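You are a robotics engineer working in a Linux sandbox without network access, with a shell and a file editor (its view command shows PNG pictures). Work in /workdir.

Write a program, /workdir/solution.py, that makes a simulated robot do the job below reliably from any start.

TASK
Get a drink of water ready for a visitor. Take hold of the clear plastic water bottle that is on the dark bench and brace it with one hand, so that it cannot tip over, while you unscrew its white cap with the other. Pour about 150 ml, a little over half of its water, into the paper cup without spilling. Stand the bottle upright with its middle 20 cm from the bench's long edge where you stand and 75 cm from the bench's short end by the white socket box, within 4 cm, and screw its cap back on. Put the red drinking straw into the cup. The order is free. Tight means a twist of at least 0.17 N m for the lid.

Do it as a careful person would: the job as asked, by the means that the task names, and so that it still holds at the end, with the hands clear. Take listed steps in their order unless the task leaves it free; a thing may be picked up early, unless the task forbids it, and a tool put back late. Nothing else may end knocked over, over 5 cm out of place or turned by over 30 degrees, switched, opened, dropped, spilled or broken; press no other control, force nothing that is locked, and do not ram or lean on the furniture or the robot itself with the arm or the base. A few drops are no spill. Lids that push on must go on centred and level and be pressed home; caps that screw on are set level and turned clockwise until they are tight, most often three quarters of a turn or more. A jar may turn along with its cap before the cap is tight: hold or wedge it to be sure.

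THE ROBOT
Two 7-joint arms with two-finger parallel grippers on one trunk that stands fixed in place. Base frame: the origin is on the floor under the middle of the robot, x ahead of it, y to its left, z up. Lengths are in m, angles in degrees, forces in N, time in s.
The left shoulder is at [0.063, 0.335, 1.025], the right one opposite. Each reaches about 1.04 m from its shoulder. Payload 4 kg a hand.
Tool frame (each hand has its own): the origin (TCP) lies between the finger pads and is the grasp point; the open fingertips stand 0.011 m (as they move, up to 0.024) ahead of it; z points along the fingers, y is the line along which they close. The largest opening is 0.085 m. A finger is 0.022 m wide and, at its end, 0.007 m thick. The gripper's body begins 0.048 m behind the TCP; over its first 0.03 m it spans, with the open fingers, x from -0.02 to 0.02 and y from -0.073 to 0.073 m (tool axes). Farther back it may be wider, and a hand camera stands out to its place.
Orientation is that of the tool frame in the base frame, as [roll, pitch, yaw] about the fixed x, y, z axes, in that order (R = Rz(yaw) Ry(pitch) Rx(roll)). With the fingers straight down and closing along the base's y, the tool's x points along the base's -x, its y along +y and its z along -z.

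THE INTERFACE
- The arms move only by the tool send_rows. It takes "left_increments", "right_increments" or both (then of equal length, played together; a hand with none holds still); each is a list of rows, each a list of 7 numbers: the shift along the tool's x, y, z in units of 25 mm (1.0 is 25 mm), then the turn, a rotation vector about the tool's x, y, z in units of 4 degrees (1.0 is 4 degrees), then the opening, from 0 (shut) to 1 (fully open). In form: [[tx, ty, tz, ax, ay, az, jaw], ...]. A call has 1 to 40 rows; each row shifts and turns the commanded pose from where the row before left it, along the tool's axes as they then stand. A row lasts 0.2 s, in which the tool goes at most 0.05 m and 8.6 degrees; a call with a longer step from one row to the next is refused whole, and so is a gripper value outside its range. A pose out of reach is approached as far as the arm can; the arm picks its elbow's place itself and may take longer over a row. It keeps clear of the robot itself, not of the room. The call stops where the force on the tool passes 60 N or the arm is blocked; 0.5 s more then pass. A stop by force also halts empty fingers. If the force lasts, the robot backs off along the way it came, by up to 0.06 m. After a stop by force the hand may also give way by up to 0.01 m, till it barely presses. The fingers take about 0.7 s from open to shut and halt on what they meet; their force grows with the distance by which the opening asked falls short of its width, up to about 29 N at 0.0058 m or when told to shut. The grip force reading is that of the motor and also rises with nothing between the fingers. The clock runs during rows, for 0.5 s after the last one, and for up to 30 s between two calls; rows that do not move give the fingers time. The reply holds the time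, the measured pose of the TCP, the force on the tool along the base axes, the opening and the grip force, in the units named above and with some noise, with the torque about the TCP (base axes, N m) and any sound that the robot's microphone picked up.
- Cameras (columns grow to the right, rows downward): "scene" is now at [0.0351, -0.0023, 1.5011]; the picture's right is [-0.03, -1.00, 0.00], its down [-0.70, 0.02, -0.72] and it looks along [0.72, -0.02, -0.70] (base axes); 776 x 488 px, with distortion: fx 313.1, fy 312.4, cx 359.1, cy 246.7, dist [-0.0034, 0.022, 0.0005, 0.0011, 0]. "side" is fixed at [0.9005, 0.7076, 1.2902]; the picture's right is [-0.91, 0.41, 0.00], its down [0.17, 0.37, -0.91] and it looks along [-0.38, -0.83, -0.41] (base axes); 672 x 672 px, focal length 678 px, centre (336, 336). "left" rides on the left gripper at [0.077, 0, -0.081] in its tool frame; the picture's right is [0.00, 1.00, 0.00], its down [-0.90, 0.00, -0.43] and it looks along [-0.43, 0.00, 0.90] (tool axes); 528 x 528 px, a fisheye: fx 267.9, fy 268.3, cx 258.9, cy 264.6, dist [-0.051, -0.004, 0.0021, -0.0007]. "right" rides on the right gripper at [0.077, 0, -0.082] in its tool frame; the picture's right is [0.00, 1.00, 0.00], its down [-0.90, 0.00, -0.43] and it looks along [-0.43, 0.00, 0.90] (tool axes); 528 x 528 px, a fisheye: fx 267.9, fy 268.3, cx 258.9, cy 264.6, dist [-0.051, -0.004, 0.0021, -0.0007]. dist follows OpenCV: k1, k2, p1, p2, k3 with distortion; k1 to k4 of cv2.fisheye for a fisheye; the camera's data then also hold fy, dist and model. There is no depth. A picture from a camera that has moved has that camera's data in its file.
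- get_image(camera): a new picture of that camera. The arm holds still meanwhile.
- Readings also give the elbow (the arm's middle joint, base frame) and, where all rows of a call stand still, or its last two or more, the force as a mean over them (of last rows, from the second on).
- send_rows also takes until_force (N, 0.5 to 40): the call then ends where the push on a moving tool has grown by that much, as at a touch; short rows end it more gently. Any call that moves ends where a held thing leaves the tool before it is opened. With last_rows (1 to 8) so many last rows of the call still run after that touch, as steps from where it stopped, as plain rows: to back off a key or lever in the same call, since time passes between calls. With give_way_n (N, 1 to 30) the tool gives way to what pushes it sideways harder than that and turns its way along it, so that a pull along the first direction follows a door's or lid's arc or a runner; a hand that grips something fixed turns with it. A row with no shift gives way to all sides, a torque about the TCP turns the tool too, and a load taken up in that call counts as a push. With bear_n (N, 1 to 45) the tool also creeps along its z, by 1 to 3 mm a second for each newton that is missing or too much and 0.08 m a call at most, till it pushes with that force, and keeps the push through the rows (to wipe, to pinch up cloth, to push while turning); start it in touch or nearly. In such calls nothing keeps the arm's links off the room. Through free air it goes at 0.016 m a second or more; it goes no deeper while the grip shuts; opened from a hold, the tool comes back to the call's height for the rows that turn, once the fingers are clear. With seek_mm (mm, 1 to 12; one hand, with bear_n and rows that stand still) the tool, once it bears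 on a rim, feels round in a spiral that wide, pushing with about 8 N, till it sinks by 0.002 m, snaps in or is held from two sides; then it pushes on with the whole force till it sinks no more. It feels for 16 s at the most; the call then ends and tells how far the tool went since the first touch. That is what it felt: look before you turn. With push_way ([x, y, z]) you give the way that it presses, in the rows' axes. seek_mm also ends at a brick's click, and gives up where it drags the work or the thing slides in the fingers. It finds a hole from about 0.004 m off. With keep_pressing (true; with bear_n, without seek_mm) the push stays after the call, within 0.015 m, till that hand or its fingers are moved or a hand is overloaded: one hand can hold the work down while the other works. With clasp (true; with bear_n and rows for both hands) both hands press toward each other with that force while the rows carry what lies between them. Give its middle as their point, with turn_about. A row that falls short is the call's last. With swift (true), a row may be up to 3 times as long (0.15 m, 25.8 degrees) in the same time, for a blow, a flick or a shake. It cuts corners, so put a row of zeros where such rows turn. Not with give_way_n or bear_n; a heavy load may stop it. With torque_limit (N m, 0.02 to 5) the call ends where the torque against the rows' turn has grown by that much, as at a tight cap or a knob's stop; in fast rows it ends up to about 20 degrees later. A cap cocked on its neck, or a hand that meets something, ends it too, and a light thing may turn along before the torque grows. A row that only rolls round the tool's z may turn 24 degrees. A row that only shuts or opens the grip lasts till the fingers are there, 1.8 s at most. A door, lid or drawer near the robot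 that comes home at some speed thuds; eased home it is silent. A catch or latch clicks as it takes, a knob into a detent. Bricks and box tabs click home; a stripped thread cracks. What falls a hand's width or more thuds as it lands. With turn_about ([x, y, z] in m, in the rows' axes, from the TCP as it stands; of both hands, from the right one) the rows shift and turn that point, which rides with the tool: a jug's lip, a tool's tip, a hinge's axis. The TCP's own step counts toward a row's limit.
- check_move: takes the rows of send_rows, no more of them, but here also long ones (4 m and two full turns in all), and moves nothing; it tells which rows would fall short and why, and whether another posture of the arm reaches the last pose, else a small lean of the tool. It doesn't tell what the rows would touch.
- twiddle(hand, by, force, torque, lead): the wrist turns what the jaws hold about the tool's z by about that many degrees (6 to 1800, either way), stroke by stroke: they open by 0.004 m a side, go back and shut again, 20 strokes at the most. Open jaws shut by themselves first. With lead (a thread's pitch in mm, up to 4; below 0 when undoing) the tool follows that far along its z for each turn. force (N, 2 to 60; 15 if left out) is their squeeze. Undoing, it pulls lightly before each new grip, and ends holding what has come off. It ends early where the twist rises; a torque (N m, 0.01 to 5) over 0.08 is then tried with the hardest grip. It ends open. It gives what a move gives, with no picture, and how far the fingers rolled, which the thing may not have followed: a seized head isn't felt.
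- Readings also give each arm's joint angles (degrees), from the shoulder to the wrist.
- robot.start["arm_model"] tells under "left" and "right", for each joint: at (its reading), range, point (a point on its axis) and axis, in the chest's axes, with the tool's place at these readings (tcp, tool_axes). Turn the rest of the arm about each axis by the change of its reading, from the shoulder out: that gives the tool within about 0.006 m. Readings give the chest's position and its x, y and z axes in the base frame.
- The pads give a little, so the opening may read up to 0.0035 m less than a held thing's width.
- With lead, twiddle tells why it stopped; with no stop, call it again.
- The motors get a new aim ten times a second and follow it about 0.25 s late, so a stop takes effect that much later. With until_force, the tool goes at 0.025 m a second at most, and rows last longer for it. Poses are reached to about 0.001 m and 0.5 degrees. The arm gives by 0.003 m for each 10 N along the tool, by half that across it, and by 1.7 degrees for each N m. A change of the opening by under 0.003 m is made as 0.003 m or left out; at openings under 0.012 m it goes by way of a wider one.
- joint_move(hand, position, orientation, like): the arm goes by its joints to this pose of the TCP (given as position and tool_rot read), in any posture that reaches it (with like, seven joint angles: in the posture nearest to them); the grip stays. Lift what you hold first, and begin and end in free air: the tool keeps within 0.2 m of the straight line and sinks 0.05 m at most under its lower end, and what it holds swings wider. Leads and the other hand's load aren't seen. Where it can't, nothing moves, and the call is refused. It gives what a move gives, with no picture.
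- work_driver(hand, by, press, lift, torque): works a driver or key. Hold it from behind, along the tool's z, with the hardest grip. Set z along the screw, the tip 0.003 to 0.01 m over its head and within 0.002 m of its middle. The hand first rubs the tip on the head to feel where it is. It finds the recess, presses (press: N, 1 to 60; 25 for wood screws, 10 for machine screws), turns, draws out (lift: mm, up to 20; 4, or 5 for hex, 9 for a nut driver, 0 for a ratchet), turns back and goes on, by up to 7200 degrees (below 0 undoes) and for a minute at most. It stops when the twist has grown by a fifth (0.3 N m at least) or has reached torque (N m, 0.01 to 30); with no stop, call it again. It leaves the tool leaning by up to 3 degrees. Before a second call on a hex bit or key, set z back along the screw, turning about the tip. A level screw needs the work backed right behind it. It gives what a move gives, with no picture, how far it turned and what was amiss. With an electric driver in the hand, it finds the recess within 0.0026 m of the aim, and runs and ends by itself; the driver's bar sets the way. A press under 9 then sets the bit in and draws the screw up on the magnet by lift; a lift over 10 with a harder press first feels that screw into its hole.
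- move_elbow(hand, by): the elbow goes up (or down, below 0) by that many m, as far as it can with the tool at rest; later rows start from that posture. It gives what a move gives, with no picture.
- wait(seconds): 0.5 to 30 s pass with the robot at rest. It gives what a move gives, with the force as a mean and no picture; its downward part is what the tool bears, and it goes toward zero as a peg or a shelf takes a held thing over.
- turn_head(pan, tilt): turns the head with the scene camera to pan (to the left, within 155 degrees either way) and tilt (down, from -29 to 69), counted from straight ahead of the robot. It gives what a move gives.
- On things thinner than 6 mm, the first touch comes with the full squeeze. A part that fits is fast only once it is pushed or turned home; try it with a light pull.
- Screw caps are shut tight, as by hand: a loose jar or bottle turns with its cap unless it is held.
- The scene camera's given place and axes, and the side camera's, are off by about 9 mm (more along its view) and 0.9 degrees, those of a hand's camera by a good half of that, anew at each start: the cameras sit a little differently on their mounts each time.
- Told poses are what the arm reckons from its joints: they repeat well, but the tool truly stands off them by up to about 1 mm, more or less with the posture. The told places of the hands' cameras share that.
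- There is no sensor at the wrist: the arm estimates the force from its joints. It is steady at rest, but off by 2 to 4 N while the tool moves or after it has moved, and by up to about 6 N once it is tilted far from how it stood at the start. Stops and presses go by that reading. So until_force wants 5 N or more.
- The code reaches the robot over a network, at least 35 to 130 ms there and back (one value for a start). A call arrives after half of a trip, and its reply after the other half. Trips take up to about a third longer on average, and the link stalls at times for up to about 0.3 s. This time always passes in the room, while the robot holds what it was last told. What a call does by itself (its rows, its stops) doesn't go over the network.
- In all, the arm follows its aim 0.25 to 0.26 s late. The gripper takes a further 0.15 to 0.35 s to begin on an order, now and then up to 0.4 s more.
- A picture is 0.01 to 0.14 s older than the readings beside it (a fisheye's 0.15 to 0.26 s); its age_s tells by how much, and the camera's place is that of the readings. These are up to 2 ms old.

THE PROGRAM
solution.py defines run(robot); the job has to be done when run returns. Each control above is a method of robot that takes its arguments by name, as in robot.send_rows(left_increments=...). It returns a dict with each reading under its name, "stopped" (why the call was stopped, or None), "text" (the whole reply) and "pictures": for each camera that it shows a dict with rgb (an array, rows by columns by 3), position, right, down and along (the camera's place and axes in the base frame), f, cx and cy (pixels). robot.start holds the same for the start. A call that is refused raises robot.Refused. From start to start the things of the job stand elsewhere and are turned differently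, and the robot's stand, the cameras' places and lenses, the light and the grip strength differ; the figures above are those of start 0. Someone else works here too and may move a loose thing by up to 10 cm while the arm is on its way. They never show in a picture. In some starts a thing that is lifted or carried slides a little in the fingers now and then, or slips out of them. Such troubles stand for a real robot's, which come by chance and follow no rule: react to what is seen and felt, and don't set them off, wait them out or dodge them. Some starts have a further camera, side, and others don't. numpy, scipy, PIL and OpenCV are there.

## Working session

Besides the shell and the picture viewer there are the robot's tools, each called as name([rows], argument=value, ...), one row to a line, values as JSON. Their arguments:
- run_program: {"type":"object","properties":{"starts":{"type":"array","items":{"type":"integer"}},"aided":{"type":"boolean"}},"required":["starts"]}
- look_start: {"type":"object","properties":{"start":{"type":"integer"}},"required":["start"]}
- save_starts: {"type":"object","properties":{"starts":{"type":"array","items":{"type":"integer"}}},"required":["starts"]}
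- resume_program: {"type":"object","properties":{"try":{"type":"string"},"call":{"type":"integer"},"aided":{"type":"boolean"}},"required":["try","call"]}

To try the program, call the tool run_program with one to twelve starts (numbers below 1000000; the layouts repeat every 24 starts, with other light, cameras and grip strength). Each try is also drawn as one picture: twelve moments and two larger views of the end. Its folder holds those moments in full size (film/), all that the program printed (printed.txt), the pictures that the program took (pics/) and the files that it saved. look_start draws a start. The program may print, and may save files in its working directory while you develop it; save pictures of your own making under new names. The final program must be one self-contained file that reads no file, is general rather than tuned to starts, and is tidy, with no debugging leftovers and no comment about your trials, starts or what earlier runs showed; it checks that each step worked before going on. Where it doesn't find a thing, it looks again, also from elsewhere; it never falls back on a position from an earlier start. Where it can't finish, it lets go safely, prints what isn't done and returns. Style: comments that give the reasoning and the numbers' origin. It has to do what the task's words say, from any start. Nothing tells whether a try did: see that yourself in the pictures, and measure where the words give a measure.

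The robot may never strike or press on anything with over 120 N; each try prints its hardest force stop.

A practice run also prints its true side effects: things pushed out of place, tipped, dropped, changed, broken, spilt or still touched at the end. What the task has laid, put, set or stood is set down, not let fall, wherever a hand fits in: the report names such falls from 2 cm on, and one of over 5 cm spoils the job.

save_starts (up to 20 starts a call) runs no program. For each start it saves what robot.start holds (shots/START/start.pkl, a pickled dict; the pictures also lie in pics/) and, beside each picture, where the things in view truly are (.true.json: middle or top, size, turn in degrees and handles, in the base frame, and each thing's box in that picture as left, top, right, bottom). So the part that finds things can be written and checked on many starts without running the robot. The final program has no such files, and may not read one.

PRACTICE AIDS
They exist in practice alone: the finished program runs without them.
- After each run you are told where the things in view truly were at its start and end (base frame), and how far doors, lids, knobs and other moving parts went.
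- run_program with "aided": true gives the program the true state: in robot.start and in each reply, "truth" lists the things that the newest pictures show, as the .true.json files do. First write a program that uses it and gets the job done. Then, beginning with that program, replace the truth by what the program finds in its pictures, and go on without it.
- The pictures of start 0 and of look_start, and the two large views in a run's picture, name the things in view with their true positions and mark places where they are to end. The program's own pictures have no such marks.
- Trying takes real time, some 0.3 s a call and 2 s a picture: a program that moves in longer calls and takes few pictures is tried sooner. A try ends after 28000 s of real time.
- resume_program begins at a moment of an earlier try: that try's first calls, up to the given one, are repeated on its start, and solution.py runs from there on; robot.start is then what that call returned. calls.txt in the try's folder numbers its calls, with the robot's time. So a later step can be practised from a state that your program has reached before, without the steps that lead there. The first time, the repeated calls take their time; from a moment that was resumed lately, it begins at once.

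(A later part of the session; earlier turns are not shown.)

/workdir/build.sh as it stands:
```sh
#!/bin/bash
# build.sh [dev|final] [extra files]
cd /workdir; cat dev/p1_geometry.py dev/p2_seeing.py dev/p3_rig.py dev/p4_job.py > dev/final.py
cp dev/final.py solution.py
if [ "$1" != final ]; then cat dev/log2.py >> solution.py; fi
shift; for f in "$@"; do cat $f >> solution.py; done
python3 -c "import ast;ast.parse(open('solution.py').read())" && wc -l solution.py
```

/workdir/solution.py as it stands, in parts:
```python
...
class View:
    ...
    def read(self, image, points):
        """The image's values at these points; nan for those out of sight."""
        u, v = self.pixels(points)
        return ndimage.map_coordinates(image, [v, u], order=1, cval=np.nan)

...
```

resume_program(try="101_start136", call=23)

```text
start 136: the program ran to its end; ended at 44 s after 2 calls; force stops 0; side effects: water is still touched; picture: runs/102_start136/film.png
truly, at the start (base frame, m): water bottle middle [0.901, 0.166, 0.89], turned -179.0 degrees; paper cup middle [0.755, -0.332, 0.846], turned -84.0 degrees; demo bench top [1.04, 0.14, 0.79], turned -90.0 degrees; drinking straw middle [0.76, 0.187, 0.793], turned 0.0 degrees
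truly, at the end (base frame, m): water bottle middle [0.884, 0.156, 0.924], turned -179.0 degrees; paper cup middle [0.755, -0.332, 0.846], turned -84.0 degrees; drinking straw middle [0.76, 0.187, 0.793], turned 0.0 degrees; lid middle [0.882, 0.156, 1.022], turned -179.0 degrees; locating pin middle [0.998, 0.157, 0.845], turned -90.0 degrees; locating pin middle [0.998, 0.139, 0.845], turned -90.0 degrees; locating pin middle [0.998, 0.121, 0.845], turned -90.0 degrees; pin block middle [0.98, 0.13, 0.803], turned -90.0 degrees; locating pin middle [0.998, 0.103, 0.845], turned -90.0 degrees; flag desk stand middle [0.975, 0.26, 0.806], turned -90.0 degrees; hex key middle [0.97, 0.02, 0.792], turned -10.0 degrees; kitchen scale tare button middle [1.094, 0.095, 0.809], slid to -0.0 (shut 0.0, open 0.002); flag desk stand middle [0.98, 0.35, 0.806], turned -90.0 degrees; kitchen scale middle [1.18, 0.15, 0.799], turned -90.0 degrees; parts bin middle [1.115, 0.35, 0.822], turned -90.0 degrees; bolt middle [1.115, 0.365, 0.803], turned 0.0 degrees
truly, parts that move: kitchen scale tare button slides from 0 (shut) to 2 (open) mm: -0 at the start, -0 to -0 on the way, -0 at the end
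[0.9004 0.1647 0.9006] [-169.4, -88.9, 19.9] 30.50190952202037 [ 0.9998 -0.0035 -0.0189] [30.5, 80.3, 0.4, 46.7, 0.0, -35.9, -0.5] None
[0.8846 0.156  0.9183] [13.0, -88.9, -162.6] 30.40231476741443 [0.9998 0.0043 0.0187] [30.6, 77.1, 0.4, 53.9, -0.1, -42.1, 0.0] None
t: 42.4
left_position: [0.5198, 0.3299, 1.2]
left_tool_rot: [179.9, -45.0, -9.8]
left_contact_force: [0.9, 0.8, -2.4]
left_ft_torque: [-0.06, -0.29, 0.12]
left_grip_width: 0.0853
left_grasp_force: 0.1
left_joint angles: [-6.3, -9.2, 2.2, 103.1, -18.4, 44.1, 26.9]
left_elbow: [-0.007, 0.3279, 1.4398]
right_position: [0.8846, 0.156, 0.9183]
right_tool_rot: [13.0, -88.9, -162.6]
right_contact_force: [1.0, -3.0, -3.5]
right_ft_torque: [-0.08, -0.21, 0.58]
right_grip_width: 0.0568
right_grasp_force: 14.7
right_joint angles: [30.6, 77.1, 0.4, 53.9, -0.1, -42.1, 0.0]
right_elbow: [0.4161, -0.126, 1.1192]
right joints allow a turn about the tool's z of: [340.0, -350.0]
chest position: [-0.0, -0.0001, 1.0249]
chest axes: [[1.0, 0.0, -0.0001], [0.0, 1.0, 0.0], [0.0001, 0.0, 1.0]]
head pan, tilt: [-0.6, 41.9]
[0.8846 0.156  0.9188] [12.7, -88.9, -162.3] 30.40226494260066 [0.9998 0.0042 0.0187] [30.6, 77.1, 0.4, 53.9, -0.1, -42.1, 0.0] None
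```

View /workdir/v/m.png

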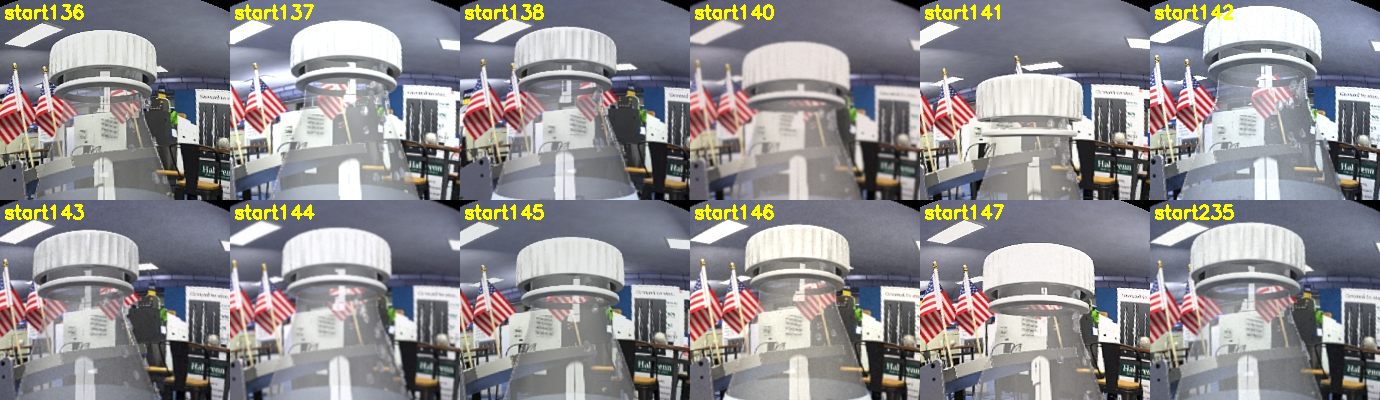

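```bash
cd /workdir && ./build.sh final && cmp solution.py dev/final_101.py && echo SAME && python3 -c "import ast;ast.parse(open('solution.py').read());print('parses')" && wc -l solution.py && grep -nE "open\(|imread|imwrite|pickle|truth|np\.load|np\.save|DEBUG|debug" solution.py; awk 'length>120' solution.py | wc -l; ls
```

```text
1375 solution.py
SAME
parses
1375 solution.py
0
build.sh
crop.py
dev
mont.py
pics
runs
shots
solution.py
start0
summ.py
v
```

```bash
cd /workdir && sed -n 1,80p solution.py && grep -nE "^(def|class) |^    def " solution.py | wc -l && grep -niE "#.*(start [0-9]|trial|run [0-9]|earlier run|tried|try [0-9])" solution.py
```

```text
"""Get a drink of water ready: open the bottle, pour, close it, stand it in its place, put the straw in the cup.

The right hand handles the bottle, always level and from the side. The left hand works the cap from above,
at a spot near the bench's edge that both arms can reach, keeps it while the right hand pours, and then
takes the straw. Things are found with the two hand cameras, by fitting their known shapes to the pictures.
The amount poured is read off the water line in the cup.

Lengths are in m, angles in degrees. A pose is (position of the TCP, rotation matrix) in the base frame;
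a height is counted from the bench top.
"""
import itertools

import cv2
import numpy as np
from scipy import ndimage
from scipy.spatial.transform import Rotation

# What the task asks for.
POUR_ML = 150
FROM_EDGE, FROM_END = 0.20, 0.75

# Measured sizes of the bench and the things on it. Pairs are (height, radius).
BENCH_Z = 0.79
FREE_DEPTH = 0.22                  # the front strip of the bench; the exhibits stand behind it
BOTTLE_H, BOTTLE_R = 0.201, 0.032
BOTTLE_PROFILE = np.array([(0, 0.032), (0.128, 0.032), (0.15, 0.025), (0.18, 0.0145), (0.188, 0.0165), (0.201, 0.0135)])
LABEL_FOOT, LABEL_TOP, NECK_RING = (0.112, 0.0325), (0.153, 0.024), (0.188, 0.0138)
CAP_TOP, CAP_H, CAP_R = 0.204, 0.012, 0.016
CUP_H, CUP_R, CUP_FLOOR = 0.112, 0.045, 0.0075
CUP_LIP, LIP_R = (0.1102, 0.0442), 0.0018       # the middle of the rolled lip, and the roll's own radius
SLEEVE_TOP, STRIPE_TOP = (0.088, 0.0415), (0.065, 0.039)
STRAW_L, STRAW_R = 0.225, 0.0035

# The robot, from its arm model.
SHOULDER = {'left': np.array([0.06, 0.33, 1.025]), 'right': np.array([0.06, -0.33, 1.025])}
UPPER_ARM, FOREARM, HAND = 0.4208, 0.3143, 0.3093
FULL_OPEN = 0.085
FINGERTIP = np.array([0.011, 0.0, 0.0235])     # its corner on the camera's side, with the jaws nearly shut

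# The bottle is held on its straight part, just under the label. Its wall is soft: this opening
# squeezes it with about 10 N, three times its weight, where shut jaws would crush it.
GRIP_H, HOLD = 0.095, 0.053

UP = np.array([0.0, 0.0, 1.0])


class Failure(Exception):
    """A step did not work out."""


# ---------------------------------------------------------------------------------------------- geometry

def unit(v):
    v = np.asarray(v, float)
    return v / np.linalg.norm(v, axis=-1, keepdims=True)


def turn(axis, degrees):
    return Rotation.from_rotvec(unit(axis) * np.radians(degrees)).as_matrix()


def heading(yaw):
    return np.array([np.cos(np.radians(yaw)), np.sin(np.radians(yaw)), 0.0])


def bearing(v):
    return float(np.degrees(np.arctan2(v[1], v[0])))


def at(place, height):
    """The point (or points) at a height over a place on the bench."""
    place = np.asarray(place, float)
    return np.stack(np.broadcast_arrays(place[..., 0], place[..., 1], BENCH_Z + height), -1)


def apart(a, b):
    """The level distance between two places."""
    return float(np.hypot(a[0] - b[0], a[1] - b[1]))


128
```

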